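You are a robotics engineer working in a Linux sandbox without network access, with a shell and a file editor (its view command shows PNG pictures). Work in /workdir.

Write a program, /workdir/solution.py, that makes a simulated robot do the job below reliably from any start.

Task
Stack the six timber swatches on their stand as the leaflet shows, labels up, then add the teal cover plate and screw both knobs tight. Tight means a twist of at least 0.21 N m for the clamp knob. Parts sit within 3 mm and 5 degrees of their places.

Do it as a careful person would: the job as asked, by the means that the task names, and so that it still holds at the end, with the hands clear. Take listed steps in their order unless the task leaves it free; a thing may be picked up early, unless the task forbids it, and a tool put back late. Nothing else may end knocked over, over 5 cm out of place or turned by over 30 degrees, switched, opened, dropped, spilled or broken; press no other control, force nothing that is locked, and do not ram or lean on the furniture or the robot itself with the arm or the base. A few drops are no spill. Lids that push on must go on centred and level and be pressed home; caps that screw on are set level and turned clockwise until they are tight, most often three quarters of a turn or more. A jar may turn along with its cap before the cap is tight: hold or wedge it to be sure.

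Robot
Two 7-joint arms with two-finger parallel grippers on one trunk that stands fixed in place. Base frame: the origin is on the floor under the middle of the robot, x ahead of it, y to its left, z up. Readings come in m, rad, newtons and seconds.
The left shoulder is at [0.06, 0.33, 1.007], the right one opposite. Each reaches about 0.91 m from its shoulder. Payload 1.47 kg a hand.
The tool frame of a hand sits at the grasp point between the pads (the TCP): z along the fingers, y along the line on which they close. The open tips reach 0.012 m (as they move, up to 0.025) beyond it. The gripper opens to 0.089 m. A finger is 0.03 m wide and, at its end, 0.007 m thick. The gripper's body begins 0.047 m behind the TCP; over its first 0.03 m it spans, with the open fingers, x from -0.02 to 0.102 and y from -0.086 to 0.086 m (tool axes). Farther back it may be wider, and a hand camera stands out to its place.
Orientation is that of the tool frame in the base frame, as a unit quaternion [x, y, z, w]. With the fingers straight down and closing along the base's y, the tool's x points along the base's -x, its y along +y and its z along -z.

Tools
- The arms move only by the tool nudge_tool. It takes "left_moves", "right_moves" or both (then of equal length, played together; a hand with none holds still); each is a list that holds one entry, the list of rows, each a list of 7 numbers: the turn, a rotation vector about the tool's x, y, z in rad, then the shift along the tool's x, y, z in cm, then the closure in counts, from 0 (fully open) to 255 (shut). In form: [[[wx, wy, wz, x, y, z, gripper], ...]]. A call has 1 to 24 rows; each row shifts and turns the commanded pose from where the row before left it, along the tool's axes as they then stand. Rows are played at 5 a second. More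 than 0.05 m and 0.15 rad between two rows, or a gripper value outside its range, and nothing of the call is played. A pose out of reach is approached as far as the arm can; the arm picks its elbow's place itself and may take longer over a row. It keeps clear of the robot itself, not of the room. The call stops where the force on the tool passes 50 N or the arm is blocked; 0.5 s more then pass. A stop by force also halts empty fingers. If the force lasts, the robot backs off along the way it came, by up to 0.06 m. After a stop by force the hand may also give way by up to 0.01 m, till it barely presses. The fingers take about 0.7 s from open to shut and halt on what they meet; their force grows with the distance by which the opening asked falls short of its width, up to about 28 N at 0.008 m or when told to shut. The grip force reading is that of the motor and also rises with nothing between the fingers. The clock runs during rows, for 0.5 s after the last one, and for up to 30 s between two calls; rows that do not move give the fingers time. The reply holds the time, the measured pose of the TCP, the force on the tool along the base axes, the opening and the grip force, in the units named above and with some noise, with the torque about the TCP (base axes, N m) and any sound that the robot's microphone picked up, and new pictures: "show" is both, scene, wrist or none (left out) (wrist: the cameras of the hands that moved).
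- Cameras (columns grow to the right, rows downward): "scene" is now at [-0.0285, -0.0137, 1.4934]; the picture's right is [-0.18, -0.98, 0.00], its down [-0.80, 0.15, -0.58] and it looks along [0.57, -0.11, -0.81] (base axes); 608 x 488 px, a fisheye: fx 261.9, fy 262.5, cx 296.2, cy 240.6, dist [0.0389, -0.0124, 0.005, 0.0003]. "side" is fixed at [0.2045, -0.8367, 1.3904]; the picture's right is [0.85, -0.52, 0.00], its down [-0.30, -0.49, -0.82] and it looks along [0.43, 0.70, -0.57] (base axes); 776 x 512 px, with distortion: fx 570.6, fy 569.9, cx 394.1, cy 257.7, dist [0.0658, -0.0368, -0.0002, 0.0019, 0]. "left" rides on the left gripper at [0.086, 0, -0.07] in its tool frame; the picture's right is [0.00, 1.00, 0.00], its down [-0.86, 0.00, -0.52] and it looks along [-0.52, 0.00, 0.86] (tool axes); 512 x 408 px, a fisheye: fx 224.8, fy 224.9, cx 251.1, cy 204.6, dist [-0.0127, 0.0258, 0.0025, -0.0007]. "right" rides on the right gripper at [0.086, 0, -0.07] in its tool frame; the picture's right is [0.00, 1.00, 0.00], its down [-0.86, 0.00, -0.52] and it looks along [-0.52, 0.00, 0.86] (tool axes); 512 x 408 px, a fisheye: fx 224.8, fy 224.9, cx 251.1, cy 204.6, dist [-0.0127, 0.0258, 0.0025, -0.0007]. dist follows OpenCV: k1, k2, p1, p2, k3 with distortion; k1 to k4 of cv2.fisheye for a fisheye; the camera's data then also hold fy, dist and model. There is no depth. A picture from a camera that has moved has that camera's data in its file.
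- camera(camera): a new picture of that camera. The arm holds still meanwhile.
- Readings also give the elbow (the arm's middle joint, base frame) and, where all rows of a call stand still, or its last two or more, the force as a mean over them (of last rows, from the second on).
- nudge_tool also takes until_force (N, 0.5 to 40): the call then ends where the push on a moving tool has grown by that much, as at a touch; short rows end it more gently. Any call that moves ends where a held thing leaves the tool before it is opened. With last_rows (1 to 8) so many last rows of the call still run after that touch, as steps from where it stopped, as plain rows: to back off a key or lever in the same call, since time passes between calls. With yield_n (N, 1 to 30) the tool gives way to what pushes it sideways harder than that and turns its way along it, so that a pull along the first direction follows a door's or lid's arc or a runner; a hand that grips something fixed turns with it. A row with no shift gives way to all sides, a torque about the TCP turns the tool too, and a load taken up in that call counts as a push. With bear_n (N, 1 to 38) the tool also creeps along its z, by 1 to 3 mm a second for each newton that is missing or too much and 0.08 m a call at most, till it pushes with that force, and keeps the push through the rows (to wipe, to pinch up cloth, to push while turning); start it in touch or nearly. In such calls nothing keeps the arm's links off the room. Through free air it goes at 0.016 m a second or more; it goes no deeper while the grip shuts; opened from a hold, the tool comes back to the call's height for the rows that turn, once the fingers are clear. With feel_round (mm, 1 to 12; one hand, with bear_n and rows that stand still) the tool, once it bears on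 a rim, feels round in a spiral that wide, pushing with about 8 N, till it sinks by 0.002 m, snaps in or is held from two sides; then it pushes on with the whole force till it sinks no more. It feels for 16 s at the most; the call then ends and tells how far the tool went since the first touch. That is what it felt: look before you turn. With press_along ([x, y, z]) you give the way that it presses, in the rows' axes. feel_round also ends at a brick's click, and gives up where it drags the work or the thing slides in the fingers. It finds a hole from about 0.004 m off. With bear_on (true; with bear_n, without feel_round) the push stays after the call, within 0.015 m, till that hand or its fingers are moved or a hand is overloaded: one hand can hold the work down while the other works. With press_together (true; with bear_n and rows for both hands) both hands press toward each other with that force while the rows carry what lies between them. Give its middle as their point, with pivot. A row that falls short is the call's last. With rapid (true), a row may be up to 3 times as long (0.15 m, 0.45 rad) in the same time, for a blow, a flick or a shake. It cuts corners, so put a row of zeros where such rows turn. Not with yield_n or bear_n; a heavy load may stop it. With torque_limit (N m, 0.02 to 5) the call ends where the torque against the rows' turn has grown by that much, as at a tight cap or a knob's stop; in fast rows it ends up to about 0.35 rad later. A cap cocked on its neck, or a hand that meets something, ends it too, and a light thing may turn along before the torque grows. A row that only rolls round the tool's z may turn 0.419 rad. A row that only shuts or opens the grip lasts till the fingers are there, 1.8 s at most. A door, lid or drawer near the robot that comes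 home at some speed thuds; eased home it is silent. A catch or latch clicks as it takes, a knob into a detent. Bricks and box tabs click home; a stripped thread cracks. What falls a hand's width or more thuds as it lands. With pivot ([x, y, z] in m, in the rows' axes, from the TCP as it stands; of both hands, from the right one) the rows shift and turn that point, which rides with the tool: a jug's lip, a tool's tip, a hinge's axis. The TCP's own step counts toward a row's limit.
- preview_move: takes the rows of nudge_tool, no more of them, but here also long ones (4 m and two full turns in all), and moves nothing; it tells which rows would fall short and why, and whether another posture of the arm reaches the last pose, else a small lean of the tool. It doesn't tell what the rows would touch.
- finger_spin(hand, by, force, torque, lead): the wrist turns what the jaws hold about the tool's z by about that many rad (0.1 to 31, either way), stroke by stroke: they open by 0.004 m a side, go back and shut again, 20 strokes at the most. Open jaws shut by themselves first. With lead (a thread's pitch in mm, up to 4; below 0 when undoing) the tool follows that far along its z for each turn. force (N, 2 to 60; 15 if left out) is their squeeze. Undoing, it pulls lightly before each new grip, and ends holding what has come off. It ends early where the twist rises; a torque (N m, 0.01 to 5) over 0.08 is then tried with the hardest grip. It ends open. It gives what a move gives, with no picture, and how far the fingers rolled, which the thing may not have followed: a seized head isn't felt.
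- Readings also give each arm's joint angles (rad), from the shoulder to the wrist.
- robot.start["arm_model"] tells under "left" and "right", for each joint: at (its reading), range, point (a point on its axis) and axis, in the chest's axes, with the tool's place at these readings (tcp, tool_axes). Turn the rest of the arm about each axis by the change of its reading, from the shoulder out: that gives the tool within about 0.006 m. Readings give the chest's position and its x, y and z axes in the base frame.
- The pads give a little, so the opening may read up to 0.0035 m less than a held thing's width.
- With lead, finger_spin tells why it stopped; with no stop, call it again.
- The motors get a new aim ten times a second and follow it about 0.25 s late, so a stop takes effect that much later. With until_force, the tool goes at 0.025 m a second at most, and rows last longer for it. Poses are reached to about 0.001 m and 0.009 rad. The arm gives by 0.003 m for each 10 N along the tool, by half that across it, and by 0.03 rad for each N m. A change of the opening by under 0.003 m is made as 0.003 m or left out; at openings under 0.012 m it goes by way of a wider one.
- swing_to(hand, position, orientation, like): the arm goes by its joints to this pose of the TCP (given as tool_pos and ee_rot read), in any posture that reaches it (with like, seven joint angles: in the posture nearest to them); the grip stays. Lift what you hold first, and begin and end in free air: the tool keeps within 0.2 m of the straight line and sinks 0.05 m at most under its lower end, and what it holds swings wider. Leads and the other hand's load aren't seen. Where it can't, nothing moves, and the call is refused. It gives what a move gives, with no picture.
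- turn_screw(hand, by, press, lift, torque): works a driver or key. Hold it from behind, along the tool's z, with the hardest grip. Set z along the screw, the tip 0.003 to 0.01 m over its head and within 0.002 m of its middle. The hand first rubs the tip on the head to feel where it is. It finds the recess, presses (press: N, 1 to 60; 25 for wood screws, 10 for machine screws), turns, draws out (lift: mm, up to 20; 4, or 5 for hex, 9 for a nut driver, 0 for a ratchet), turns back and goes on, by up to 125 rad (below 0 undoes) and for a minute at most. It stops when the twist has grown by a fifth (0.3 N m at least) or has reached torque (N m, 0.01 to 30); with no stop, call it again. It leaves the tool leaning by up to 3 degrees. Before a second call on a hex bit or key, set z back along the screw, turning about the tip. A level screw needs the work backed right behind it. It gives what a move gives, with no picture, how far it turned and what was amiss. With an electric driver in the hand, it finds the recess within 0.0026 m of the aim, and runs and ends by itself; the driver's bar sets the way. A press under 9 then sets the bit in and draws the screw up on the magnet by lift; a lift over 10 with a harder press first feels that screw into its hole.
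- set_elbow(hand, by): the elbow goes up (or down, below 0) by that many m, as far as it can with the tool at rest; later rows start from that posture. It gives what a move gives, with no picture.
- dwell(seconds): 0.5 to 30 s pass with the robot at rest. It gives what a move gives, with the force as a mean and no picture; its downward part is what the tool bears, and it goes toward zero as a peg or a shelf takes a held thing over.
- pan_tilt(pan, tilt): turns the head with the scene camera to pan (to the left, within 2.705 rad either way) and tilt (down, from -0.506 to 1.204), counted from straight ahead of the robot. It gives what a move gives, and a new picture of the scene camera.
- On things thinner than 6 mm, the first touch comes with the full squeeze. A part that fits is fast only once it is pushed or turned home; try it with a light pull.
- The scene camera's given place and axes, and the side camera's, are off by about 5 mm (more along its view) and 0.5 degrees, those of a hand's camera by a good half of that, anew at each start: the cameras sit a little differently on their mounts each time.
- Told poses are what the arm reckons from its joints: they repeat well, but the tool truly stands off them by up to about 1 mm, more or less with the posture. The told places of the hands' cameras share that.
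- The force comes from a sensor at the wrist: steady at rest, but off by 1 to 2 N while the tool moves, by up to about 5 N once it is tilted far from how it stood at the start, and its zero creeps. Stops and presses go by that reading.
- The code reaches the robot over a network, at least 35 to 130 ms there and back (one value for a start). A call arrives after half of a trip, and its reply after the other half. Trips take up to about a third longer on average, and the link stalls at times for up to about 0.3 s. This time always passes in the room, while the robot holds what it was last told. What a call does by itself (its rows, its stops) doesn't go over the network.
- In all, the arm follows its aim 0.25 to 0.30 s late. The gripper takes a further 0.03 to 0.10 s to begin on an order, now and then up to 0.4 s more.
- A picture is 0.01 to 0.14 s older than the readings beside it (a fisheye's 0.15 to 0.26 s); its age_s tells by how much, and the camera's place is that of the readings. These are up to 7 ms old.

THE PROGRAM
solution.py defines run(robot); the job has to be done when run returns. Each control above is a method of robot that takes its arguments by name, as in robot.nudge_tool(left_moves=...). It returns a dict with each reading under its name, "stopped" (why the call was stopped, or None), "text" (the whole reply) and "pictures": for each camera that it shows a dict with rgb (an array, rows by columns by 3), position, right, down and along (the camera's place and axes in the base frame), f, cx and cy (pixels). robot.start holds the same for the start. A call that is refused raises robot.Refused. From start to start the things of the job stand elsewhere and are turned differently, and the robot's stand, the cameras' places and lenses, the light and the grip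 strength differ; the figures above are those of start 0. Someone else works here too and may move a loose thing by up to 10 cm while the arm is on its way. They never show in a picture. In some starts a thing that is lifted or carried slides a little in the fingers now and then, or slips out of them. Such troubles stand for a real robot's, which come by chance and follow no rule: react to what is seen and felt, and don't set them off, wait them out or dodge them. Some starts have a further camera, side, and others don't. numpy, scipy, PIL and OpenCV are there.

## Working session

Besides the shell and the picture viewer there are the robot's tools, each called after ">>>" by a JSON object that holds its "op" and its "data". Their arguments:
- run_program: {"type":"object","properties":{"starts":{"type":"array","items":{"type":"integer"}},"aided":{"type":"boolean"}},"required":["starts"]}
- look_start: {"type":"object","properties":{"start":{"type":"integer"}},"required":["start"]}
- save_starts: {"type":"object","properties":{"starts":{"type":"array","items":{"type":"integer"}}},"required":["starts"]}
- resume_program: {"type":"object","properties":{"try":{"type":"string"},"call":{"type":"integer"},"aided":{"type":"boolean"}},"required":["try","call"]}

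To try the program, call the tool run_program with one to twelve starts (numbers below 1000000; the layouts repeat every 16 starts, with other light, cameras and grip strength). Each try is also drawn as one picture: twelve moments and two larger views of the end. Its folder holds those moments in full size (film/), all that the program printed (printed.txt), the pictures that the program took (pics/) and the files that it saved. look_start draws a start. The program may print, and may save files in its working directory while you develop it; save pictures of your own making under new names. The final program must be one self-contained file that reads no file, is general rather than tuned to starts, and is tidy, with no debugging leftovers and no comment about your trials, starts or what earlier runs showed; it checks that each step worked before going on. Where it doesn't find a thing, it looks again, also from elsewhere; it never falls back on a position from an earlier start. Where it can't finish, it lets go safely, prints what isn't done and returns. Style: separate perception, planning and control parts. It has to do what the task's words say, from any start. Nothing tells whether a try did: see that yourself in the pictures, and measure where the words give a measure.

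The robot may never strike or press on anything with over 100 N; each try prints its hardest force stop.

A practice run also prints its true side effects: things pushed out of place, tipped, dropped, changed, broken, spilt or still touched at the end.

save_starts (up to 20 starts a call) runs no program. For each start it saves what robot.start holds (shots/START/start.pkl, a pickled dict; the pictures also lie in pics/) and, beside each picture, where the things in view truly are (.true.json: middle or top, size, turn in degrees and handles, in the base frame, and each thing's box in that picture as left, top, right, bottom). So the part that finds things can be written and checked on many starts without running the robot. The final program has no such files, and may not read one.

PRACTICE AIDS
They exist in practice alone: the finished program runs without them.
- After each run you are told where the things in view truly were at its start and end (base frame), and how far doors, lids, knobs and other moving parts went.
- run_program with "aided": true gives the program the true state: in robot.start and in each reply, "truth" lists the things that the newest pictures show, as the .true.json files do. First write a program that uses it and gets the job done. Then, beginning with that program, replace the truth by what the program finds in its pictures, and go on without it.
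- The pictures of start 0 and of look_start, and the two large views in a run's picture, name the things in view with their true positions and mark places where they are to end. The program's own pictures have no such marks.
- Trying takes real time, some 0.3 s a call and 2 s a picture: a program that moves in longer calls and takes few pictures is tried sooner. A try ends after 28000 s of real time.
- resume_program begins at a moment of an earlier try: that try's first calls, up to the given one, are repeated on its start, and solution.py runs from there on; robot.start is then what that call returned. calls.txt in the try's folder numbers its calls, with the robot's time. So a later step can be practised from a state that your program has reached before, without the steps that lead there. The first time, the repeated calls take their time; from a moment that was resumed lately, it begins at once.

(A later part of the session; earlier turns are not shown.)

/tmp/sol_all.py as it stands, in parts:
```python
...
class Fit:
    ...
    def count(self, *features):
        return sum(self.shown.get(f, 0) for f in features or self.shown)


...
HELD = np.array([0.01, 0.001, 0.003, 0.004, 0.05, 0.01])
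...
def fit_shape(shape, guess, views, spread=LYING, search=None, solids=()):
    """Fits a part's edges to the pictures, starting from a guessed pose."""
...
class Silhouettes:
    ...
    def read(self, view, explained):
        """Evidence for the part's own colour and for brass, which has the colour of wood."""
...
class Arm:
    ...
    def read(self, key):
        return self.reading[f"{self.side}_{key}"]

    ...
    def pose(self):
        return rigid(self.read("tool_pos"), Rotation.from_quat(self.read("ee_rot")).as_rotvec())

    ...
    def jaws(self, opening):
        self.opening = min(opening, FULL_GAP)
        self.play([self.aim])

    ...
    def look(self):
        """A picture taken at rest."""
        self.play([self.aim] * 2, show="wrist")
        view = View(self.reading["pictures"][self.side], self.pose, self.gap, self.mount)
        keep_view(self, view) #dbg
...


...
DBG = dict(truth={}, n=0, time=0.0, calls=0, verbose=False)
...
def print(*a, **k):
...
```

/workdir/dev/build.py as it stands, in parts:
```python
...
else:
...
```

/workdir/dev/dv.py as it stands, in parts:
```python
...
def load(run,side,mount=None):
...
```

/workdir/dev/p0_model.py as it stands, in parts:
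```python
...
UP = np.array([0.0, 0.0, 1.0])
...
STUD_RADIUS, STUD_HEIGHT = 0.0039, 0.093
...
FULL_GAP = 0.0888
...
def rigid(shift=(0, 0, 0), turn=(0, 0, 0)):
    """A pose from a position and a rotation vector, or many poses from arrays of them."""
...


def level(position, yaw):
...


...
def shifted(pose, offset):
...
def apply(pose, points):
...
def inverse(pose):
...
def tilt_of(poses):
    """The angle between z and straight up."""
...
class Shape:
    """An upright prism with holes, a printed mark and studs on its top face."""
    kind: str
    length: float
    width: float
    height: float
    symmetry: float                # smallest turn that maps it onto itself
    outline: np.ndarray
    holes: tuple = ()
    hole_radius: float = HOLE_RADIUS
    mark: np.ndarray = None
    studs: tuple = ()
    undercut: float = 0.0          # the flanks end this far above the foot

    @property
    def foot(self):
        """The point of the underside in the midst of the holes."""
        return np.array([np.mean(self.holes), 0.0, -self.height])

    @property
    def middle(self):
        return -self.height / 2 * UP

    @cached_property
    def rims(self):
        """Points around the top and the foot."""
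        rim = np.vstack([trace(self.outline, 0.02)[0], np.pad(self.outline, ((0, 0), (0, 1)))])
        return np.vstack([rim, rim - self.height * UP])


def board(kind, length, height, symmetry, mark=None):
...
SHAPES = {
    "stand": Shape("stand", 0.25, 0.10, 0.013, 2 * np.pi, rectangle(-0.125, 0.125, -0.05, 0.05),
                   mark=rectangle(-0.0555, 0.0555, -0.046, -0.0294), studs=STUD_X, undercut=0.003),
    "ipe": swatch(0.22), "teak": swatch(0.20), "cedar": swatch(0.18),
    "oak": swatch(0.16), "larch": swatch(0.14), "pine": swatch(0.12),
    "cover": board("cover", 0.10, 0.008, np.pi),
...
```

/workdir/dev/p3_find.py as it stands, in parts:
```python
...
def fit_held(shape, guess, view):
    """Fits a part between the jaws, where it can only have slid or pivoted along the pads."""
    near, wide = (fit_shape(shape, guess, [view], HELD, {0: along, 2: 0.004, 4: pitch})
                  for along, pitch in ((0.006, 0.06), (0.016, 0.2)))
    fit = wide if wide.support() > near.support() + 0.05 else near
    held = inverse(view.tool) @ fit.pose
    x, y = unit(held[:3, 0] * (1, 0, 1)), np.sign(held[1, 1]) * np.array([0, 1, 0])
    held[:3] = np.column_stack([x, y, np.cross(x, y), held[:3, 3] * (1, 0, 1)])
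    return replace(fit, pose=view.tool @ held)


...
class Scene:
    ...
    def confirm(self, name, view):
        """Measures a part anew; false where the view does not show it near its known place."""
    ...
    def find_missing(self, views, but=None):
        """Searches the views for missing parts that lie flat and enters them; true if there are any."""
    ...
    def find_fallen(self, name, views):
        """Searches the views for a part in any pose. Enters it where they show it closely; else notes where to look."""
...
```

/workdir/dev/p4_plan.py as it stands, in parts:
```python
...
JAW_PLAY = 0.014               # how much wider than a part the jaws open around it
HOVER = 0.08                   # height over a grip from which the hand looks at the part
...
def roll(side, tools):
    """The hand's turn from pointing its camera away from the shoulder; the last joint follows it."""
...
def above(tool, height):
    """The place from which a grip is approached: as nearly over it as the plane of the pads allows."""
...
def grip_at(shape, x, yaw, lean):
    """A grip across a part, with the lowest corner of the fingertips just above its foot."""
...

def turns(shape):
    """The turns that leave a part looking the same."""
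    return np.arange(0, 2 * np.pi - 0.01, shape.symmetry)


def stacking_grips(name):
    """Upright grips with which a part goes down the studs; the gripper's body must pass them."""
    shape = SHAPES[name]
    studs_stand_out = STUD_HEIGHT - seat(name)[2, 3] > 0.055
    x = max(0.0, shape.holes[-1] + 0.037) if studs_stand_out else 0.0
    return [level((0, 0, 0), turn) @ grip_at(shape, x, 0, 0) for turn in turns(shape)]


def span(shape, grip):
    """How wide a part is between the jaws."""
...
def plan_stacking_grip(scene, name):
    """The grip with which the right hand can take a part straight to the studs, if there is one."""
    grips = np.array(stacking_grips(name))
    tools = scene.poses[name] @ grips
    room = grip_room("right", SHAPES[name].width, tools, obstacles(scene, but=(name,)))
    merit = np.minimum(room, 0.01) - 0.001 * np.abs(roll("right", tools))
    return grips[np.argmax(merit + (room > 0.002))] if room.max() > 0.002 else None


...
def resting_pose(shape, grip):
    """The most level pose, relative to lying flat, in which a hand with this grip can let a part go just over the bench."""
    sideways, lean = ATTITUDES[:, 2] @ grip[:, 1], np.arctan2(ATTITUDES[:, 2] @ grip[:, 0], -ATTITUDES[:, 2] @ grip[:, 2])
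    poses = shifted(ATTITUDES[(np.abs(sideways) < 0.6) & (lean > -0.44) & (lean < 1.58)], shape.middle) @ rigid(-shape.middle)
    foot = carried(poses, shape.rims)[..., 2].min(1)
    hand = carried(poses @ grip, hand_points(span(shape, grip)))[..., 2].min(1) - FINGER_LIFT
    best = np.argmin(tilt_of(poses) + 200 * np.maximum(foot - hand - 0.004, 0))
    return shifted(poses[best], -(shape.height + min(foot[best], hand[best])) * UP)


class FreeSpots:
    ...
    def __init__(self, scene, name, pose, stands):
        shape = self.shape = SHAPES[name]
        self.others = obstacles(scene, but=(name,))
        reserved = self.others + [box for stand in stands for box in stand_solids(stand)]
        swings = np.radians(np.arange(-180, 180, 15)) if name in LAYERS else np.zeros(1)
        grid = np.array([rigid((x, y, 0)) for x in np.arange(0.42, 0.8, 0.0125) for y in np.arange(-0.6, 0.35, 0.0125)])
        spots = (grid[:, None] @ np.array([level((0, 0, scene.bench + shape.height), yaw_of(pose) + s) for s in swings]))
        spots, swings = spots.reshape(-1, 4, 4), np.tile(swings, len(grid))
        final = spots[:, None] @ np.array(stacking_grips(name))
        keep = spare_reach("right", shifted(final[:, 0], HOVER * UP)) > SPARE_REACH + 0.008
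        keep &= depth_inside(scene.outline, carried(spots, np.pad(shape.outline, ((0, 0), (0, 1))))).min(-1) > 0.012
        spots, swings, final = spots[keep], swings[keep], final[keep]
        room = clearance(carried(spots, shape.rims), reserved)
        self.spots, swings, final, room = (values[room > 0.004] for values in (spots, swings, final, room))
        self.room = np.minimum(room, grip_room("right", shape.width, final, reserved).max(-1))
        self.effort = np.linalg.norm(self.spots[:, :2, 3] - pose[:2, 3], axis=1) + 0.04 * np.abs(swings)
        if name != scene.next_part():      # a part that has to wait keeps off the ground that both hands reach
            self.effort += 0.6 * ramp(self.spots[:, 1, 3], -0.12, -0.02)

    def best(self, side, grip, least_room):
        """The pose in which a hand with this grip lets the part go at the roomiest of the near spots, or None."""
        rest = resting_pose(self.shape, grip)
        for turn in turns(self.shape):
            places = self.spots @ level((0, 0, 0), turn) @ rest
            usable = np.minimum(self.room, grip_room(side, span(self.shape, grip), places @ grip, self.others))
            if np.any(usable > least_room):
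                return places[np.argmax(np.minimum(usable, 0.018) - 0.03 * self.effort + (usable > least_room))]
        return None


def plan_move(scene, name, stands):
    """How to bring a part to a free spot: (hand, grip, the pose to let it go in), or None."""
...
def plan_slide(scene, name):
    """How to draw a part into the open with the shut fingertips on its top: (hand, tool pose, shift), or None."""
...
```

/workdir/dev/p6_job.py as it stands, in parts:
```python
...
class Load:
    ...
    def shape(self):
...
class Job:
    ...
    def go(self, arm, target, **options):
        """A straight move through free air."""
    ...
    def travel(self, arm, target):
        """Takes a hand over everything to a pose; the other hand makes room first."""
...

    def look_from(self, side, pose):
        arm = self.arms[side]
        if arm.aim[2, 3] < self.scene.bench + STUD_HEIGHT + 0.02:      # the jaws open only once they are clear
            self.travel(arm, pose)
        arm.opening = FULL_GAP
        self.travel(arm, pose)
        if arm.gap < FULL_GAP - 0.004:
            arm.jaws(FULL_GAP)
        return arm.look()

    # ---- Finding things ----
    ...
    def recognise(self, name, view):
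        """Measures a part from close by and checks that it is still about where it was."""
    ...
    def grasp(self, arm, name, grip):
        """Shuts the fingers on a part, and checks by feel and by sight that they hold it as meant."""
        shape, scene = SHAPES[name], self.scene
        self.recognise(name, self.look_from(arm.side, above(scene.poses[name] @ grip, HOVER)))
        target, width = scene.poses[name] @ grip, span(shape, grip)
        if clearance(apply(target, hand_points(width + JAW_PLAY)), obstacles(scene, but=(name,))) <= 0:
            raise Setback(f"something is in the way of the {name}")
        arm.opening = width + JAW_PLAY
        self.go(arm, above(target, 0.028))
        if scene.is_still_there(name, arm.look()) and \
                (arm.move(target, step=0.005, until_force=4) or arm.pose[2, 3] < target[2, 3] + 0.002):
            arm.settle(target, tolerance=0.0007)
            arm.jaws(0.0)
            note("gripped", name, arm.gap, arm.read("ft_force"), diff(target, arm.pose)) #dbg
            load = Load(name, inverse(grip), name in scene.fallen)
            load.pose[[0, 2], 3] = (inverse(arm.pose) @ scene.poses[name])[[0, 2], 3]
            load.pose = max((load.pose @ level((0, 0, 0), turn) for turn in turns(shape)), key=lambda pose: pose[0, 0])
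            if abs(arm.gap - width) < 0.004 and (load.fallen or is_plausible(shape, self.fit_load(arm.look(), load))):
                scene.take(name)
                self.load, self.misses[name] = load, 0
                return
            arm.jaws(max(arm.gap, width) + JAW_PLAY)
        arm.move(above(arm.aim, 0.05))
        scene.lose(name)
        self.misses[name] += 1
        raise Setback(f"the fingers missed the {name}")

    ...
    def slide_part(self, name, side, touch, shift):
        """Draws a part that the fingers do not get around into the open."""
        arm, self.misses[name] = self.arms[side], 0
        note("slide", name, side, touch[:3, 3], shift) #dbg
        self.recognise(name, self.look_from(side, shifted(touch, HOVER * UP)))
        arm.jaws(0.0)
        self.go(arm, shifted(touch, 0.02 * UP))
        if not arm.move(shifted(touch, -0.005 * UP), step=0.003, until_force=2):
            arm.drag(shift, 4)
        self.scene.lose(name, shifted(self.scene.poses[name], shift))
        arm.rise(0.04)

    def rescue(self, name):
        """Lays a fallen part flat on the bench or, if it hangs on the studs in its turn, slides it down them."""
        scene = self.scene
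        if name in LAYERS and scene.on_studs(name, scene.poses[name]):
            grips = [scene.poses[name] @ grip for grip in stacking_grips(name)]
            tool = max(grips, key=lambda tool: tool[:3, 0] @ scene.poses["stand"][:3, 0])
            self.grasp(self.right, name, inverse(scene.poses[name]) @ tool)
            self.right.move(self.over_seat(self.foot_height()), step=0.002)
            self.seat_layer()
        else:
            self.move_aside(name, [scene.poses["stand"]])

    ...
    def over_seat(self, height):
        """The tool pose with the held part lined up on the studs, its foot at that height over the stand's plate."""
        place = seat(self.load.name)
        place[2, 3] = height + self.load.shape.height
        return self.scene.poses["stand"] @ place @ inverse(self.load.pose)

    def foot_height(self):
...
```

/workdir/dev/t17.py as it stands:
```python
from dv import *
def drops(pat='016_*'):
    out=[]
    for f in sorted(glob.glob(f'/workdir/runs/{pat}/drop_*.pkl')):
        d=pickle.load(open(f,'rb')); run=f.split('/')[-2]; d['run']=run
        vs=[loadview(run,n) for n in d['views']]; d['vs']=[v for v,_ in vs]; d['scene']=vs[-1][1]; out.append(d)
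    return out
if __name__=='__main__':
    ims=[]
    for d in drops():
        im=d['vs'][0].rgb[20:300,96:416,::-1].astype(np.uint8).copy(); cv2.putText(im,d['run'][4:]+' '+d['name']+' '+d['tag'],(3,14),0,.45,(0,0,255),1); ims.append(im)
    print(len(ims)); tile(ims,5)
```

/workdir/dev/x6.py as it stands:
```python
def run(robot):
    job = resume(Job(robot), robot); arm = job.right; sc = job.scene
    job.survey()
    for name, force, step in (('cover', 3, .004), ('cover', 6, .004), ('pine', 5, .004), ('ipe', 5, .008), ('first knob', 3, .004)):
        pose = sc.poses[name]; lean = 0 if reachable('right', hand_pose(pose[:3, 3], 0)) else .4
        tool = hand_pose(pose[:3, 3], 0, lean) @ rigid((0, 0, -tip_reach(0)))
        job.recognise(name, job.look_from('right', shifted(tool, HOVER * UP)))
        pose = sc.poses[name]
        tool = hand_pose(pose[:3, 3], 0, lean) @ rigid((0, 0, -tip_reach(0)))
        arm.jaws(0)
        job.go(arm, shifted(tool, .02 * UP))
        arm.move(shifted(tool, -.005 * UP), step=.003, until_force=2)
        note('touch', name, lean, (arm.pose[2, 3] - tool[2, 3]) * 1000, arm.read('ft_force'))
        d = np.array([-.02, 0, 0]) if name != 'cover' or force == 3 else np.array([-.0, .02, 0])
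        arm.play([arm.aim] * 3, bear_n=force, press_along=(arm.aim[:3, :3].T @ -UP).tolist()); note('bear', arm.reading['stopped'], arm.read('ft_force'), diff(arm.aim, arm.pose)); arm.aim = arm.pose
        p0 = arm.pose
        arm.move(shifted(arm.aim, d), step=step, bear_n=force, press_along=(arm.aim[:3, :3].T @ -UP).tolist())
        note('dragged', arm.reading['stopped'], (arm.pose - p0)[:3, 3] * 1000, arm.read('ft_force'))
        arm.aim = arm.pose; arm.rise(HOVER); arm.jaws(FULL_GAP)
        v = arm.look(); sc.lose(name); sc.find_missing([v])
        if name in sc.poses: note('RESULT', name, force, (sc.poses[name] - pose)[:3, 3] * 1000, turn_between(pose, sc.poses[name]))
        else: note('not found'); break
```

```bash
cd /workdir/dev; python - <<'EOF'
def edit(p,*pairs):
    s=open(p).read()
    for a,b in pairs:
        assert s.count(a)==1,(p,s.count(a),a); s=s.replace(a,b)
    open(p,'w').write(s)
edit('p0_model.py',('''    @cached_property
    def rims(self):''','''    @cached_property
    def turns(self):
        """The turns that leave it looking the same."""
        return rigid(turn=np.arange(0, 2 * np.pi - 0.01, self.symmetry)[:, None] * UP)

    @cached_property
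    def rims(self):'''))
edit('p3_find.py',('''    near, wide = (fit_shape(shape, guess, [view], HELD,''','''    turn = max(shape.turns, key=lambda turn: abs((guess @ turn)[:3, 1] @ view.tool[:3, 1]))
    near, wide = (fit_shape(shape, guess @ turn, [view], HELD,'''),
("    return replace(fit, pose=view.tool @ held)","    return replace(fit, pose=view.tool @ held @ inverse(turn))"))
edit('p4_plan.py',('''def turns(shape):
    """The turns that leave a part looking the same."""
    return np.arange(0, 2 * np.pi - 0.01, shape.symmetry)


''',''),
("    return [level((0, 0, 0), turn) @ grip_at(shape, x, 0, 0) for turn in turns(shape)]","    return shape.turns @ grip_at(shape, x, 0, 0)"),
("    grips = np.array(stacking_grips(name))\n","    grips = stacking_grips(name)\n"),
("spots[:, None] @ np.array(stacking_grips(name))","spots[:, None] @ stacking_grips(name)"),
('''        for turn in turns(self.shape):
            places = self.spots @ level((0, 0, 0), turn) @ rest''','''        for turn in self.shape.turns:
            places = self.spots @ turn @ rest'''))
edit('p6_job.py',('''    def look_from(self, side, pose):
        arm = self.arms[side]
        if arm.aim[2, 3] < self.scene.bench + STUD_HEIGHT + 0.02:      # the jaws open only once they are clear
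            self.travel(arm, pose)
        arm.opening = FULL_GAP
        self.travel(arm, pose)
        if arm.gap < FULL_GAP - 0.004:
            arm.jaws(FULL_GAP)
        return arm.look()
''','''    def look_from(self, side, pose, opening=FULL_GAP):
        """A picture from a tool pose; the jaws open wider only once they are there."""
        arm = self.arms[side]
        arm.opening = min(arm.opening, opening)
        self.travel(arm, pose)
        if opening > arm.opening:
            arm.jaws(opening)
        return arm.look()
'''),
('''        self.recognise(name, self.look_from(arm.side, above(scene.poses[name] @ grip, HOVER)))
        target, width = scene.poses[name] @ grip, span(shape, grip)
''','''        width = span(shape, grip)
        self.recognise(name, self.look_from(arm.side, above(scene.poses[name] @ grip, HOVER), width + JAW_PLAY))
        target = scene.poses[name] @ grip
'''),
('''        arm.opening = width + JAW_PLAY
        self.go(arm, above(target, 0.028))''','''        self.go(arm, above(target, 0.028))'''),
('''            load.pose = max((load.pose @ level((0, 0, 0), turn) for turn in turns(shape)), key=lambda pose: pose[0, 0])
''',''),
('''        self.recognise(name, self.look_from(side, shifted(touch, HOVER * UP)))
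        arm.jaws(0.0)
        self.go(arm, shifted(touch, 0.02 * UP))''','''        self.travel(arm, shifted(touch, STUD_HEIGHT * UP))
        arm.jaws(0.0)
        self.go(arm, shifted(touch, 0.02 * UP))'''),
('''            grips = [scene.poses[name] @ grip for grip in stacking_grips(name)]
            tool = max(grips, key=lambda tool: tool[:3, 0] @ scene.poses["stand"][:3, 0])
            self.grasp(self.right, name, inverse(scene.poses[name]) @ tool)
''','''            along = scene.poses["stand"][:3, 0] @ scene.poses[name][:3, :3]
            self.grasp(self.right, name, max(stacking_grips(name), key=lambda grip: along @ grip[:3, 0]))
'''),
('''        return self.scene.poses["stand"] @ place @ inverse(self.load.pose)
''','''        held = max(self.load.pose @ self.load.shape.turns, key=lambda pose: pose[0, 0])
        return self.scene.poses["stand"] @ place @ inverse(held)
'''))
EOF
cat > t23.py <<'EOF'
from t17 import *
from t19 import cut
import time
ims=[]
for d in drops():
    sc=d['scene']; name=d['name']; t0=time.time(); sc.last_seen={}
    DBG['quiet']=True
    import copy
    flat=[copy.deepcopy(sc).find_missing([v]) for v in d['vs']]
    ok=sc.find_fallen(name,d['vs']); t1=time.time()
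    if not ok: print(d['run'],name,'not found',flat); continue
    conf=[sc.confirm(name,v) for v in d['vs']]
    p=plan_move(sc,name,[sc.poses['stand']]); t2=time.time()
    sl=plan_slide(sc,name)
    T=sc.poses[name]
    print(d['run'],name,'flat',flat,'conf',conf,'tilt %.0f'%np.degrees(tilt_of(T)),end=' ')
    if p:
        side,g,place=p; ang=lambda t:'lean %.0f side %.0f roll %.1f'%(np.degrees(np.arctan2(t[2,0],-t[2,2])),np.degrees(np.arcsin(t[2,1])),roll(side,t))
        print(side,'w%.0f'%(1000*span(SHAPES[name],g)),ang(T@g),'->',ang(place@g),'tilt %.0f'%np.degrees(tilt_of(place)),'drop %.1f'%(1000*(apply(place,SHAPES[name].rims)[:,2].min()-sc.bench)),place[:2,3],end=' ')
    print('slide',sl and (sl[0],sl[2][:2]),'t %.0f %.0f %.0f'%(t1-t0,t2-t1,time.time()-t2))
EOF
python t23.py
```

```text
016_start0 cedar flat [False, False, False] conf [np.True_, np.True_, np.True_] tilt 1 right w50 lean 0 side 1 roll 0.5 -> lean -0 side 0 roll 0.6 tilt 0 drop 0.0 [ 0.7075 -0.5   ] slide ('right', array([ 0.0207, -0.0773])) t 5 1 1
016_start0 first knob flat [False, False, False] conf [np.True_, np.True_, np.True_] tilt 180 right w28 lean -20 side -0 roll 0.4 -> lean 75 side 0 roll -1.0 tilt 85 drop 3.8 [ 0.5499 -0.3317] slide ('right', array([-0.01  ,  0.0173])) t 5 1 0
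016_start1 first knob flat [True, False, False] conf [np.True_, np.True_, np.True_] tilt 90 right w28 lean 20 side -0 roll 0.5 -> lean 75 side 0 roll -1.0 tilt 35 drop 0.0 [ 0.5483 -0.266 ] slide ('right', array([-0.01  ,  0.0173])) t 5 2 0
016_start1 cover flat [False, False, False] conf [np.True_, np.True_, np.True_] tilt 11 right w50 lean -10 side 9 roll 1.8 -> lean -3 side 0 roll 1.8 tilt 0 drop 0.0 [ 0.595 -0.125] slide ('right', array([-0.0433,  0.025 ])) t 4 2 0
016_start1 teak flat [False, False, False] conf [np.True_, np.True_, np.True_] tilt 143 right w50 lean 10 side 12 roll 0.6 -> lean 90 side 0 roll 1.0 tilt 65 drop 0.0 [ 0.5838 -0.1322] slide ('right', array([-0.0566,  0.0566])) t 7 1 1
016_start10 cedar flat [False, False, False] conf [np.True_, np.True_, np.True_] tilt 0 right w50 lean 0 side 0 roll -2.1 -> lean 0 side 0 roll -2.4 tilt 0 drop 0.0 [ 0.6325 -0.5125] slide ('right', array([-0.0285, -0.1063])) t 5 1 1
016_start10 first knob not found [False, False, False]
016_start10 oak flat [True, True, True] conf [np.True_, np.True_, np.True_] tilt 90 right w12 lean 10 side 0 roll -0.6 -> lean 51 side -37 roll -0.8 tilt 53 drop 0.0 [ 0.6097 -0.1457] slide None t 6 1 1
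016_start5 first knob flat [True, False, False] conf [np.True_, np.True_, np.True_] tilt 180 right w28 lean -20 side -0 roll -2.0 -> lean 75 side 0 roll -1.0 tilt 85 drop 3.0 [ 0.6128 -0.2939] slide ('right', array([-0.02,  0.  ])) t 5 1 0
016_start6 first knob flat [False, False, False] conf [np.True_, np.True_, np.True_] tilt 90 right w28 lean 50 side -0 roll 0.2 -> lean -25 side -0 roll -2.5 tilt 15 drop 0.0 [ 0.5594 -0.4241] slide ('right', array([-0.0141,  0.0141])) t 5 1 0
016_start6 cover flat [False, False, False] conf [np.True_, np.True_, np.True_] tilt 11 right w50 lean 0 side 11 roll 1.5 -> lean 3 side 0 roll 1.6 tilt 0 drop 0.0 [ 0.6325 -0.125 ] slide ('right', array([-0.0173,  0.01  ])) t 4 2 1
016_start8 first knob flat [False, False, False] conf [np.True_, np.True_, False] tilt 180 right w28 lean -20 side -0 roll 1.4 -> lean 75 side 0 roll -1.0 tilt 85 drop 3.8 [ 0.5591 -0.5582] slide ('right', array([-0.01  ,  0.0173])) t 5 1 0
016_start8 cover flat [False, False, False] conf [np.True_, np.True_, np.True_] tilt 12 right w50 lean 0 side 12 roll 0.9 -> lean -2 side 0 roll 1.6 tilt 0 drop 0.0 [ 0.6075 -0.125 ] slide ('right', array([-0.0173,  0.01  ])) t 4 2 0
016_start8 oak flat [True, True, True] conf [np.True_, np.True_, np.True_] tilt 90 right w12 lean 10 side 0 roll -0.2 -> lean 59 side 37 roll 0.8 tilt 53 drop 0.0 [ 0.5994 -0.1144] slide None t 6 1 1
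```

```bash
cd /workdir/dev; cat > ed.py <<'EOF'
def edit(p,*pairs):
    s=open('/workdir/dev/'+p).read()
    for a,b in pairs:
        assert s.count(a)==1,(p,s.count(a),a); s=s.replace(a,b)
    open('/workdir/dev/'+p,'w').write(s)
EOF
python - <<'EOF'
from ed import edit
edit('p4_plan.py',('''    best = np.argmin(tilt_of(poses) + 200 * np.maximum(foot - hand - 0.004, 0))''','''    best = np.argmin(tilt_of(poses) - 5 * foot + 200 * np.maximum(foot - hand - 0.004, 0))'''))
edit('t23.py',("flat=[copy.deepcopy(sc).find_missing([v]) for v in d['vs']]","flat=[(c:=copy.deepcopy(sc)).find_missing([v]) and name in c.poses for v in d['vs']]"))
EOF
python t23.py | sed 's/np.True_/T/g; s/np.False_/F/g' | cut -c1-220; python build.py dev
```

```text
016_start0 cedar flat [False, False, False] conf [T, T, T] tilt 1 right w50 lean 0 side 1 roll 0.5 -> lean -0 side 0 roll 0.6 tilt 0 drop 0.0 [ 0.7075 -0.5   ] slide ('right', array([ 0.0207, -0.0773])) t 5 1 1
016_start0 first knob flat [False, False, False] conf [T, T, T] tilt 180 right w28 lean -20 side -0 roll 0.4 -> lean 75 side 0 roll -1.0 tilt 85 drop 3.8 [ 0.5499 -0.3317] slide ('right', array([-0.01  ,  0.0173])) t 5 1
016_start1 first knob flat [False, False, False] conf [T, T, T] tilt 90 right w28 lean 20 side -0 roll 0.5 -> lean 75 side 0 roll -1.0 tilt 35 drop 0.0 [ 0.5483 -0.266 ] slide ('right', array([-0.01  ,  0.0173])) t 5 1 0
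016_start1 cover flat [False, False, False] conf [T, T, T] tilt 11 right w50 lean -10 side 9 roll 1.8 -> lean -3 side 0 roll 1.8 tilt 0 drop 0.0 [ 0.595 -0.125] slide ('right', array([-0.0433,  0.025 ])) t 4 2 0
016_start1 teak flat [False, False, False] conf [T, T, T] tilt 143 right w50 lean 10 side 12 roll 0.6 -> lean 90 side 0 roll 1.0 tilt 65 drop 0.0 [ 0.5838 -0.1322] slide ('right', array([-0.0566,  0.0566])) t 6 1 1
016_start10 cedar flat [False, False, False] conf [T, T, T] tilt 0 right w50 lean 0 side 0 roll -2.1 -> lean 0 side 0 roll -2.4 tilt 0 drop 0.0 [ 0.6325 -0.5125] slide ('right', array([-0.0285, -0.1063])) t 5 1 1
016_start10 first knob not found [False, False, False]
016_start10 oak flat [False, False, False] conf [T, T, T] tilt 90 right w12 lean 10 side 0 roll -0.6 -> lean 10 side -35 roll -2.2 tilt 55 drop 0.0 [ 0.6124 -0.1007] slide None t 6 1 1
016_start5 first knob flat [False, False, False] conf [T, T, T] tilt 180 right w28 lean -20 side -0 roll -2.0 -> lean 75 side 0 roll -1.0 tilt 85 drop 3.0 [ 0.6128 -0.2939] slide ('right', array([-0.02,  0.  ])) t 5 1 0
016_start6 first knob flat [False, False, False] conf [T, T, T] tilt 90 right w28 lean 50 side -0 roll 0.2 -> lean -25 side -0 roll -2.5 tilt 15 drop 0.0 [ 0.5594 -0.4241] slide ('right', array([-0.0141,  0.0141])) t 4 1
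016_start6 cover flat [False, False, False] conf [T, T, T] tilt 11 right w50 lean 0 side 11 roll 1.5 -> lean 3 side 0 roll 1.6 tilt 0 drop 0.0 [ 0.6325 -0.125 ] slide ('right', array([-0.0173,  0.01  ])) t 3 2 0
016_start8 first knob flat [False, False, False] conf [T, T, False] tilt 180 right w28 lean -20 side -0 roll 1.4 -> lean 75 side 0 roll -1.0 tilt 85 drop 3.8 [ 0.5591 -0.5582] slide ('right', array([-0.01  ,  0.0173])) t
016_start8 cover flat [False, False, False] conf [T, T, T] tilt 12 right w50 lean 0 side 12 roll 0.9 -> lean -2 side 0 roll 1.6 tilt 0 drop 0.0 [ 0.6075 -0.125 ] slide ('right', array([-0.0173,  0.01  ])) t 4 2 0
016_start8 oak flat [False, False, False] conf [T, T, T] tilt 90 right w12 lean 10 side 0 roll -0.2 -> lean 10 side 35 roll 1.4 tilt 55 drop 0.0 [ 0.6123 -0.1116] slide None t 6 1 1
2024 lines
```

>>> {"op": "run_program", "data": {"starts": [102,105], "aided": true}}

```text
start 102: the program ran to its end; ended at 1320 s after 639 calls; force stops 0; side effects: none; picture: runs/017_start102/film.png
truly, at the start (base frame, m): swatch stand middle [0.765, -0.106, 0.793], turned -81.0 degrees; ipe swatch middle [0.712, -0.395, 0.746], turned 5.0 degrees; teak swatch middle [0.652, 0.094, 0.746], turned 2.0 degrees; cedar swatch middle [0.747, -0.519, 0.746], turned 12.0 degrees; oak swatch middle [0.728, 0.28, 0.746], turned 12.0 degrees; larch swatch middle [0.654, 0.183, 0.746], turned -3.0 degrees; pine swatch middle [0.661, -0.302, 0.746], turned 9.0 degrees; cover plate middle [0.62, -0.013, 0.744], turned -82.0 degrees; clamp knob middle [0.604, -0.161, 0.748], turned -102.0 degrees; clamp knob middle [0.651, -0.228, 0.748], turned -97.0 degrees
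truly, at the end (base frame, m): swatch stand middle [0.75, -0.099, 0.793], turned -84.0 degrees; ipe swatch middle [0.75, -0.096, 0.759], turned -84.0 degrees; teak swatch middle [0.749, -0.087, 0.771], turned -84.0 degrees; cedar swatch middle [0.748, -0.077, 0.783], turned -84.0 degrees; oak swatch middle [0.747, -0.067, 0.795], turned -84.0 degrees; larch swatch middle [0.746, -0.056, 0.807], turned -84.0 degrees; pine swatch middle [0.745, -0.048, 0.819], turned -84.0 degrees; cover plate middle [0.744, -0.037, 0.829], turned -84.0 degrees; clamp knob middle [0.74, -0.009, 0.841], turned 162.0 degrees; clamp knob middle [0.746, -0.065, 0.841], turned 155.0 degrees
Setback: the fingers missed the oak.
Setback: the pine slipped out of the fingers.
Setback: the cover slipped out of the fingers.
Setback: the cover slipped out of the fingers.
Setback: the cover slipped out of the fingers.
Setback: the cover slipped out of the fingers.
The first knob took a twist of 0.29 N m.
The second knob took a twist of 0.32 N m.
The stack is built and both knobs are tight.

start 105: the program ran to its end; ended at 1119 s after 488 calls; force stops 0; side effects: none; picture: runs/017_start105/film.png
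truly, at the start (base frame, m): swatch stand middle [0.748, -0.13, 0.793], turned -82.0 degrees; ipe swatch middle [0.723, -0.397, 0.746], turned -5.0 degrees; teak swatch middle [0.67, 0.093, 0.746], turned 8.0 degrees; cedar swatch middle [0.682, -0.508, 0.746], turned 17.0 degrees; oak swatch middle [0.769, 0.288, 0.746], turned 33.0 degrees; larch swatch middle [0.738, 0.18, 0.746], turned 0.0 degrees; pine swatch middle [0.739, -0.311, 0.746], turned -1.0 degrees; cover plate middle [0.59, -0.053, 0.744], turned -88.0 degrees; clamp knob middle [0.59, -0.16, 0.748], turned -112.0 degrees; clamp knob middle [0.622, -0.228, 0.748], turned -78.0 degrees
truly, at the end (base frame, m): swatch stand middle [0.747, -0.123, 0.793], turned -80.0 degrees; ipe swatch middle [0.748, -0.122, 0.759], turned -79.0 degrees; teak swatch middle [0.745, -0.112, 0.771], turned -80.0 degrees; cedar swatch middle [0.743, -0.102, 0.783], turned -80.0 degrees; oak swatch middle [0.742, -0.092, 0.795], turned -80.0 degrees; larch swatch middle [0.74, -0.082, 0.807], turned -80.0 degrees; pine swatch middle [0.738, -0.072, 0.819], turned -80.0 degrees; cover plate middle [0.736, -0.062, 0.829], turned 101.0 degrees; clamp knob middle [0.731, -0.035, 0.841], turned 168.0 degrees; clamp knob middle [0.741, -0.09, 0.841], turned 157.0 degrees
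Setback: the fingers missed the teak.
Setback: the fingers missed the first knob.
The first knob took a twist of 0.29 N m.
The second knob took a twist of 0.29 N m.
The stack is built and both knobs are tight.
```

```bash
cd /workdir/runs; grep -vE '^\[[0-9]+ [0-9]+\]     ' 017_start102/log.txt | grep -E 'SLIPPED|gripped|held|>>|move |still|forget|unconf|found|BLOCKED|returned|guess|slide' | cut -c1-170 | sed -n 1,140p
```

```text
[19 45] found stand [ 0.7653 -0.1027  0.7537] T(0.3 3.3 0.1)
[19 45] found ipe [ 0.7129 -0.3922  0.7523] T(0.9 2.8 -0.1)
[19 45] found teak [0.6571 0.0925 0.7513] T(5.1 -1.5 -0.3)
[19 45] found cedar [ 0.7493 -0.5176  0.7526] T(2.3 1.4 0.2)
[19 45] found oak [0.7327 0.2772 0.7516] T(4.7 -2.8 0.4)
[19 45] found larch [0.6592 0.1813 0.7508] T(5.2 -1.7 0.3)
[19 45] found pine [ 0.6619 -0.2994  0.7518] T(0.9 2.6 0.3)
[19 45] found cover [ 0.62   -0.01    0.7483] T(0.0 3.0 1.3)
[19 45] found first knob [ 0.6042 -0.1587  0.7568] T(0.2 2.3 -5.0)
[19 45] found second knob [ 0.6521 -0.2263  0.7567] T(1.1 1.7 -10.1)
[19 45] move cover right lean 0.0 x 0.0 to [ 0.5575 -0.25    0.7477] 83.3939 tilt 0.0 hand 0.0
[25 67] still cover d(-0.6 -0.2 -0.3|0 -0 -0) 0.96 0.95
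[29 73] gripped cover 0.05 [-0.4, -0.2, 0.2] d(-0.4 0.5 0.7|2 -4 2)
[30 74] held cover d(-0.7 0.0 -0.0|-0 -7 -0) 0.96 0.95 hole:32/0.91 holeE:10/1.00 labelE:20/1.00 side:17/1.00
[35 80] held cover d(0.0 0.0 -0.1|0 3 0) 0.95 0.96 hole:32/0.97 holeE:10/1.00 labelE:20/0.92 side:17/0.94
[52 106] unconfirmed stand holeE:20/0.85 labelE:20/0.90 mark:28/0.60 side:100/0.03 stud:28/0.51
[52 106] found stand [ 0.7233 -0.1016  0.7531] T(0.3 0.4 -0.3)
[70 134] still ipe d(0.2 -0.3 0.4|-0 -1 0) 0.91 1.00
[75 141] gripped ipe 0.05 [-0.9, 0.3, 2.3] d(-0.0 -0.3 -0.2|0 -1 -4)
[76 142] held ipe d(-0.1 0.0 0.7|-0 -3 -0) 0.97 1.00 hole:32/1.00 holeE:10/1.00 labelE:10/1.00 mark:11/1.00 side:57/0.95
[81 149] held ipe d(0.3 -0.0 -0.4|0 3 0) 0.98 1.00 hole:32/1.00 holeE:10/1.00 labelE:10/1.00 mark:11/1.00 side:56/0.96
[83 152] held ipe d(0.1 0.0 0.3|-0 1 0) 0.99 0.98 hole:32/1.00 holeE:10/0.90 labelE:10/1.00 mark:11/1.00 side:56/1.00
[91 167] move teak left lean 0.0 x 0.0 to [0.5575 0.0375 0.7517] 91.8956 tilt 0.0 hand 0.0
[97 178] still teak d(-0.3 -0.3 -0.1|0 -0 -0) 0.99 1.00
[101 184] gripped teak 0.05 [-0.5, 0.3, 1.2] d(0.0 0.3 -0.5|2 6 6)
[102 185] held teak d(0.1 0.0 -0.1|-0 5 -0) 1.00 1.00 hole:32/1.00 labelE:10/1.00 mark:11/1.00 side:40/1.00
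[107 192] held teak d(-0.0 -0.0 0.3|0 -1 0) 1.00 1.00 hole:32/1.00 labelE:10/1.00 mark:11/1.00 side:37/1.00
[118 209] still teak d(-0.0 -0.2 0.0|-0 0 0) 0.98 0.95
[121 214] gripped teak 0.05 [-0.2, 0.3, -0.2] d(0.5 0.1 0.6|1 -2 3)
[122 215] held teak d(-0.3 -0.0 0.2|-0 -3 -0) 1.00 1.00 hole:32/1.00 holeE:10/1.00 labelE:10/1.00 mark:11/1.00 side:48/1.00
[127 223] held teak d(-0.2 0.0 -0.1|-0 2 0) 0.96 0.94 hole:32/1.00 holeE:10/0.90 labelE:10/0.70 mark:11/1.00 side:48/1.00
[129 226] held teak d(-0.5 0.0 0.1|0 -0 -0) 0.98 0.97 hole:32/1.00 holeE:10/0.90 labelE:10/0.90 mark:11/1.00 side:48/1.00
[138 242] move cedar right lean 12.0 x -0.0048 to [ 0.7075 -0.525   0.7517] 12.1101 tilt 0.0 hand 12.0
[143 252] still cedar d(-0.1 -0.3 0.0|0 0 0) 0.99 1.00
[149 261] gripped cedar 0.05 [-0.1, 0.2, 0.3] d(0.1 0.6 0.0|-4 2 1)
[150 262] held cedar d(-0.3 0.0 0.2|-0 4 -0) 1.00 1.00 hole:32/1.00 labelE:10/1.00 mark:11/1.00 side:32/1.00
[154 266] held cedar d(0.5 0.0 -0.1|-0 0 0) 1.00 1.00 hole:32/1.00 labelE:10/1.00 mark:11/1.00 side:33/1.00
[164 277] still cedar d(-0.3 -0.4 0.2|-0 0 0) 0.99 1.00
[168 283] gripped cedar 0.05 [-0.2, 0.0, 0.3] d(0.2 0.5 -0.1|2 -2 0)
[169 284] held cedar d(-0.3 0.0 0.2|-0 -3 -0) 1.00 1.00 hole:32/1.00 holeE:10/1.00 labelE:20/1.00 mark:11/1.00 side:41/1.00
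[174 292] held cedar d(-0.7 -0.0 -5.9|0 -109 -0) 0.97 0.99 hole:32/1.00 holeE:10/0.90 labelE:20/1.00 mark:11/1.00 side:46/0.96
[176 294] held cedar d(-0.3 0.0 -3.0|-0 -58 -0) 0.96 0.93 hole:32/1.00 holeE:10/1.00 labelE:20/0.75 mark:11/1.00 side:54/1.00
[185 309] move oak left lean 0.0 x 0.0 to [0.5575 0.0625 0.7517] 87.3047 tilt 0.0 hand 0.0
[191 322] still oak d(-1.5 -5.5 0.4|0 0 -14) 0.14 0.06
[192 323] >> Setback: the fingers missed the oak.
[196 328] found oak [0.7806 0.3374 0.7514] T(-0.4 -0.6 -0.3)
[196 328] move oak left lean 11.9994 x -0.0048 to [0.5575 0.0625 0.7517] 89.742 tilt 0.0 hand 12.0
[201 335] still oak d(0.2 -0.2 0.4|-0 0 -1) 0.96 0.94
[204 340] gripped oak 0.05 [-0.6, 0.4, -1.0] d(0.5 -0.2 -0.5|-1 3 -4)
[205 340] held oak d(0.1 0.0 0.3|-0 5 -0) 0.88 0.89 hole:32/0.97 labelE:10/0.70 mark:11/0.82 side:24/0.88
[210 347] held oak d(0.6 0.0 -0.2|-0 -6 0) 0.99 1.00 hole:32/1.00 labelE:10/1.00 mark:11/1.00 side:26/0.96
[221 366] still oak d(-0.3 0.4 0.3|-0 0 -0) 0.96 0.94
[224 371] gripped oak 0.05 [0.1, 0.3, 2.4] d(0.1 0.1 0.8|-0 0 3)
[225 372] held oak d(-0.3 -0.0 0.1|-0 1 -0) 0.97 0.94 hole:32/0.97 holeE:10/1.00 mark:11/0.82 side:35/1.00
[230 380] held oak d(-0.2 0.0 0.3|0 2 0) 0.99 0.98 hole:32/1.00 holeE:10/1.00 mark:11/0.91 side:35/1.00
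[232 383] held oak d(0.1 0.0 -0.1|-0 -3 -0) 0.95 1.00 hole:32/1.00 holeE:10/1.00 mark:11/1.00 side:35/0.87
[241 398] move larch left lean 0.0 x 0.0 to [0.6075 0.1    0.7517] 12.3919 tilt 0.0 hand 0.0
[247 410] still larch d(0.2 -0.3 0.0|0 0 2) 1.00 1.00
[251 417] gripped larch 0.05 [-0.5, 0.7, -0.9] d(-0.3 -0.3 0.6|4 -2 -2)
[252 418] held larch d(-0.2 -0.0 -0.1|-0 2 -0) 0.98 0.97 hole:32/1.00 holeE:10/1.00 labelE:20/1.00 mark:11/0.82 side:20/1.00
[256 422] held larch d(0.1 0.0 -0.2|0 -6 0) 0.98 0.97 hole:32/1.00 holeE:10/1.00 labelE:20/0.90 mark:11/1.00 side:20/1.00
[267 439] still larch d(-0.0 -0.4 0.2|-0 -0 -1) 1.00 1.00
[273 448] gripped larch 0.05 [-0.1, 0.1, 0.0] d(0.0 -0.3 -0.1|1 -6 5)
[274 449] held larch d(-0.3 0.0 0.2|-0 -7 -0) 0.98 0.97 hole:32/1.00 holeE:10/0.90 labelE:20/0.95 mark:11/1.00 side:29/1.00
[279 456] held larch d(-0.0 0.0 0.1|0 1 0) 0.99 0.99 hole:32/1.00 holeE:10/1.00 labelE:20/1.00 mark:11/0.91 side:29/1.00
[281 458] held larch d(-0.0 0.0 -0.2|0 -2 0) 0.97 0.96 hole:32/0.91 holeE:10/1.00 labelE:20/1.00 mark:11/1.00 side:29/1.00
[294 478] still pine d(0.0 -0.2 0.4|0 0 -1) 1.00 1.00
[299 485] gripped pine 0.05 [-0.1, -0.3, 0.2] d(0.2 0.6 0.3|2 -6 0)
[300 486] held pine d(0.1 0.0 0.8|-0 -5 0) 0.99 0.99 hole:32/1.00 holeE:10/1.00 labelE:20/0.95 mark:11/1.00 side:23/1.00
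[303 489] SLIPPED pine 0.0 [ 0.6599 -0.2976  0.7916] 6.8808
[304 490] >> Setback: the pine slipped out of the fingers.
[308 495] found pine [ 0.66   -0.302   0.7511] T(0.0 0.0 0.0)
[313 501] still pine d(-0.3 -0.2 0.3|-0 0 -1) 0.99 0.99
[316 506] gripped pine 0.05 [-0.8, -0.2, 0.6] d(0.4 -0.0 0.2|-0 2 -0)
[317 507] held pine d(0.0 0.0 0.4|-0 4 -0) 0.98 0.97 hole:32/1.00 holeE:10/1.00 labelE:20/0.90 mark:11/1.00 side:23/1.00
[322 513] held pine d(-0.0 0.0 0.1|0 -2 -0) 1.00 1.00 hole:32/1.00 holeE:10/1.00 labelE:20/1.00 mark:11/1.00 side:23/1.00
[324 516] held pine d(-0.1 0.0 -0.0|-0 0 0) 0.96 0.95 hole:32/0.94 holeE:10/1.00 labelE:20/0.91 mark:11/1.00 side:23/1.00
[340 540] still cover d(-0.5 0.4 -0.4|-0 -0 -2) 0.99 1.00
[345 547] gripped cover 0.05 [-0.4, -0.1, 0.1] d(0.6 0.1 -0.1|-1 4 7)
[346 548] held cover d(-0.5 0.0 -0.2|-0 3 0) 0.95 0.95 hole:32/0.97 holeE:10/0.80 labelE:20/1.00 side:17/0.94
[349 552] SLIPPED cover 0.0 [ 0.5643 -0.2195  0.7876] 55.9493
[350 552] >> Setback: the cover slipped out of the fingers.
[354 558] found cover [ 0.5725 -0.2381  0.7493] T(1.5 0.9 -0.0)
[359 564] still cover d(-0.8 -0.1 -0.3|-0 -0 0) 0.97 0.98
[362 568] gripped cover 0.05 [-0.7, -0.3, 0.3] d(0.5 -0.0 0.0|2 -3 6)
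[363 569] held cover d(-0.9 0.0 -0.4|-0 -4 0) 0.96 0.97 hole:32/0.97 holeE:20/1.00 labelE:10/0.90 side:17/0.94
[366 573] SLIPPED cover 0.0 [ 0.576  -0.2012  0.7878] 32.2684
[367 574] >> Setback: the cover slipped out of the fingers.
[371 578] found cover [ 0.578  -0.2239  0.7492] T(1.0 1.1 -0.6)
[376 584] still cover d(-0.6 -0.3 -0.3|0 -0 3) 0.99 0.98
[379 589] gripped cover 0.05 [-0.3, 0.1, 0.3] d(-0.0 -0.5 -0.4|-3 1 1)
[380 590] held cover d(-0.8 -0.0 -0.1|-0 -4 0) 0.96 0.95 hole:32/0.90 holeE:10/1.00 labelE:20/1.00 side:17/1.00
[385 597] held cover d(-0.4 -0.0 -0.3|0 3 -0) 0.93 0.92 hole:32/0.85 holeE:10/1.00 labelE:20/0.98 side:17/1.00
[386 599] SLIPPED cover 0.0 [ 0.6833 -0.0425  0.8656] -65.0919
[387 600] >> Setback: the cover slipped out of the fingers.
[390 605] found cover [ 0.6008 -0.0618  0.7479] T(-0.2 1.2 0.3)
[390 605] slide cover right [ 0.6008 -0.0618  0.7725] [-0.02  0.    0.  ]
[402 628] found cover [ 0.5814 -0.0624  0.7486] T(0.4 0.6 0.5)
[402 628] move cover right lean 35.9999 x 0.0385 to [0.5825 0.0625 0.7477] 126.4962 tilt 0.0 hand 36.0
[407 638] still cover d(-0.1 0.4 -1.2|-0 0 4) 0.81 0.73
[410 643] gripped cover 0.05 [-0.1, -0.3, 0.9] d(-0.3 0.3 0.6|0 -3 -5)
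[411 644] held cover d(-0.2 0.0 1.0|0 -42 -0) 0.81 0.72 hole:32/0.69 holeE:10/1.00 labelE:10/0.57 side:25/0.98
[416 650] held cover d(-0.3 -0.0 -2.3|-0 65 0) 0.81 0.85 hole:32/0.75 holeE:10/1.00 labelE:10/1.00 side:26/0.73
[427 666] still cover d(-0.2 0.1 -0.0|-0 -0 1) 0.98 0.97
[430 671] gripped cover 0.05 [-0.5, 0.4, 0.1] d(-0.2 -0.1 0.5|2 -1 2)
[431 672] held cover d(-0.4 0.0 -0.1|-0 -3 0) 0.95 0.94 hole:32/0.88 holeE:20/1.00 labelE:10/1.00 side:17/1.00
[432 673] SLIPPED cover 0.0199 [0.5829 0.0623 0.779 ] 126.6121
[433 675] >> Setback: the cover slipped out of the fingers.
[437 682] found cover [0.5813 0.0641 0.7484] T(0.3 1.1 -0.4)
[442 689] still cover d(-0.7 -0.0 -0.6|0 -0 1) 0.97 0.97
[445 694] gripped cover 0.05 [-0.6, -0.1, 0.2] d(0.7 0.1 0.5|2 -1 4)
[446 695] held cover d(-1.0 0.0 -0.6|-0 -6 0) 0.98 1.00 hole:32/0.99 holeE:20/1.00 labelE:10/1.00 side:17/0.94
[451 704] held cover d(-0.2 0.0 -0.2|0 2 -0) 0.97 0.96 hole:32/0.91 holeE:10/1.00 labelE:20/1.00 side:17/1.00
[453 707] held cover d(0.1 -0.0 -0.1|-0 -3 0) 0.85 0.81 hole:32/0.72 holeE:10/1.00 labelE:20/0.85 side:17/1.00
[466 723] still first knob d(-0.3 -0.3 0.4|0 -0 17) 0.90 1.00
[469 727] gripped first knob 0.0293 [-0.7, -0.1, 0.5] d(0.1 0.6 0.1|-1 -2 -2)
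[470 728] held first knob d(-0.7 0.7 0.3|-25 -25 -0) 0.60 0.68 hole:16/0.68 side:27/0.55
[475 734] held first knob d(0.2 -0.2 -0.2|25 25 0) 0.85 1.00 hole:16/1.00 side:27/0.76
[477 736] held first knob d(0.1 -0.1 0.2|1 1 -0) 0.78 0.83 hole:16/0.83 side:27/0.76
[479 740] BLOCKED first knob 91.9285 (0, 0)
[480 746] felt 87.0313 [-0.0021, -0.0005, -0.0001] stopped in row 1 (right hand): it sank and bears again, or is held from two sides; the com
[546 1007] >> The first knob took a twist of 0.29 N m.
[552 1015] still second knob d(-0.4 0.1 -0.0|-0 -0 -11) 0.88 1.00
[556 1020] gripped second knob 0.0289 [-0.6, 0.2, 0.6] d(-0.4 -0.3 0.7|2 1 -4)
[557 1021] held second knob d(-0.5 0.5 0.2|-10 -10 -0) 0.66 0.81 hole:16/0.81 side:27/0.57
[562 1027] held second knob d(0.1 -0.1 0.7|14 14 0) 0.86 0.94 hole:16/0.94 side:27/0.82
[564 1029] held second knob d(0.4 -0.4 0.8|-3 -3 -0) 0.77 0.83 hole:16/0.83 side:24/0.74
[569 1037] BLOCKED second knob 93.776 (0, 0)
[570 1043] felt 87.8794 [-0.0026, 0.0006, -0.006] stopped in row 1 (right hand): it sank and bears again, or is held from two sides; the com
[623 1294] >> The second knob took a twist of 0.32 N m.
[624 1295] returned d(-3.7 -13.3 -0.1|-0 -0 0) d(-15.0 -53.4 -0.3|-0 -0 279)
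[637 1316] returned d(-8.9 -12.4 0.2|-0 -0 0) d(-9.3 -13.0 0.2|-0 -0 -49)
[639 1320] >> The stack is built and both knobs are tight.
```

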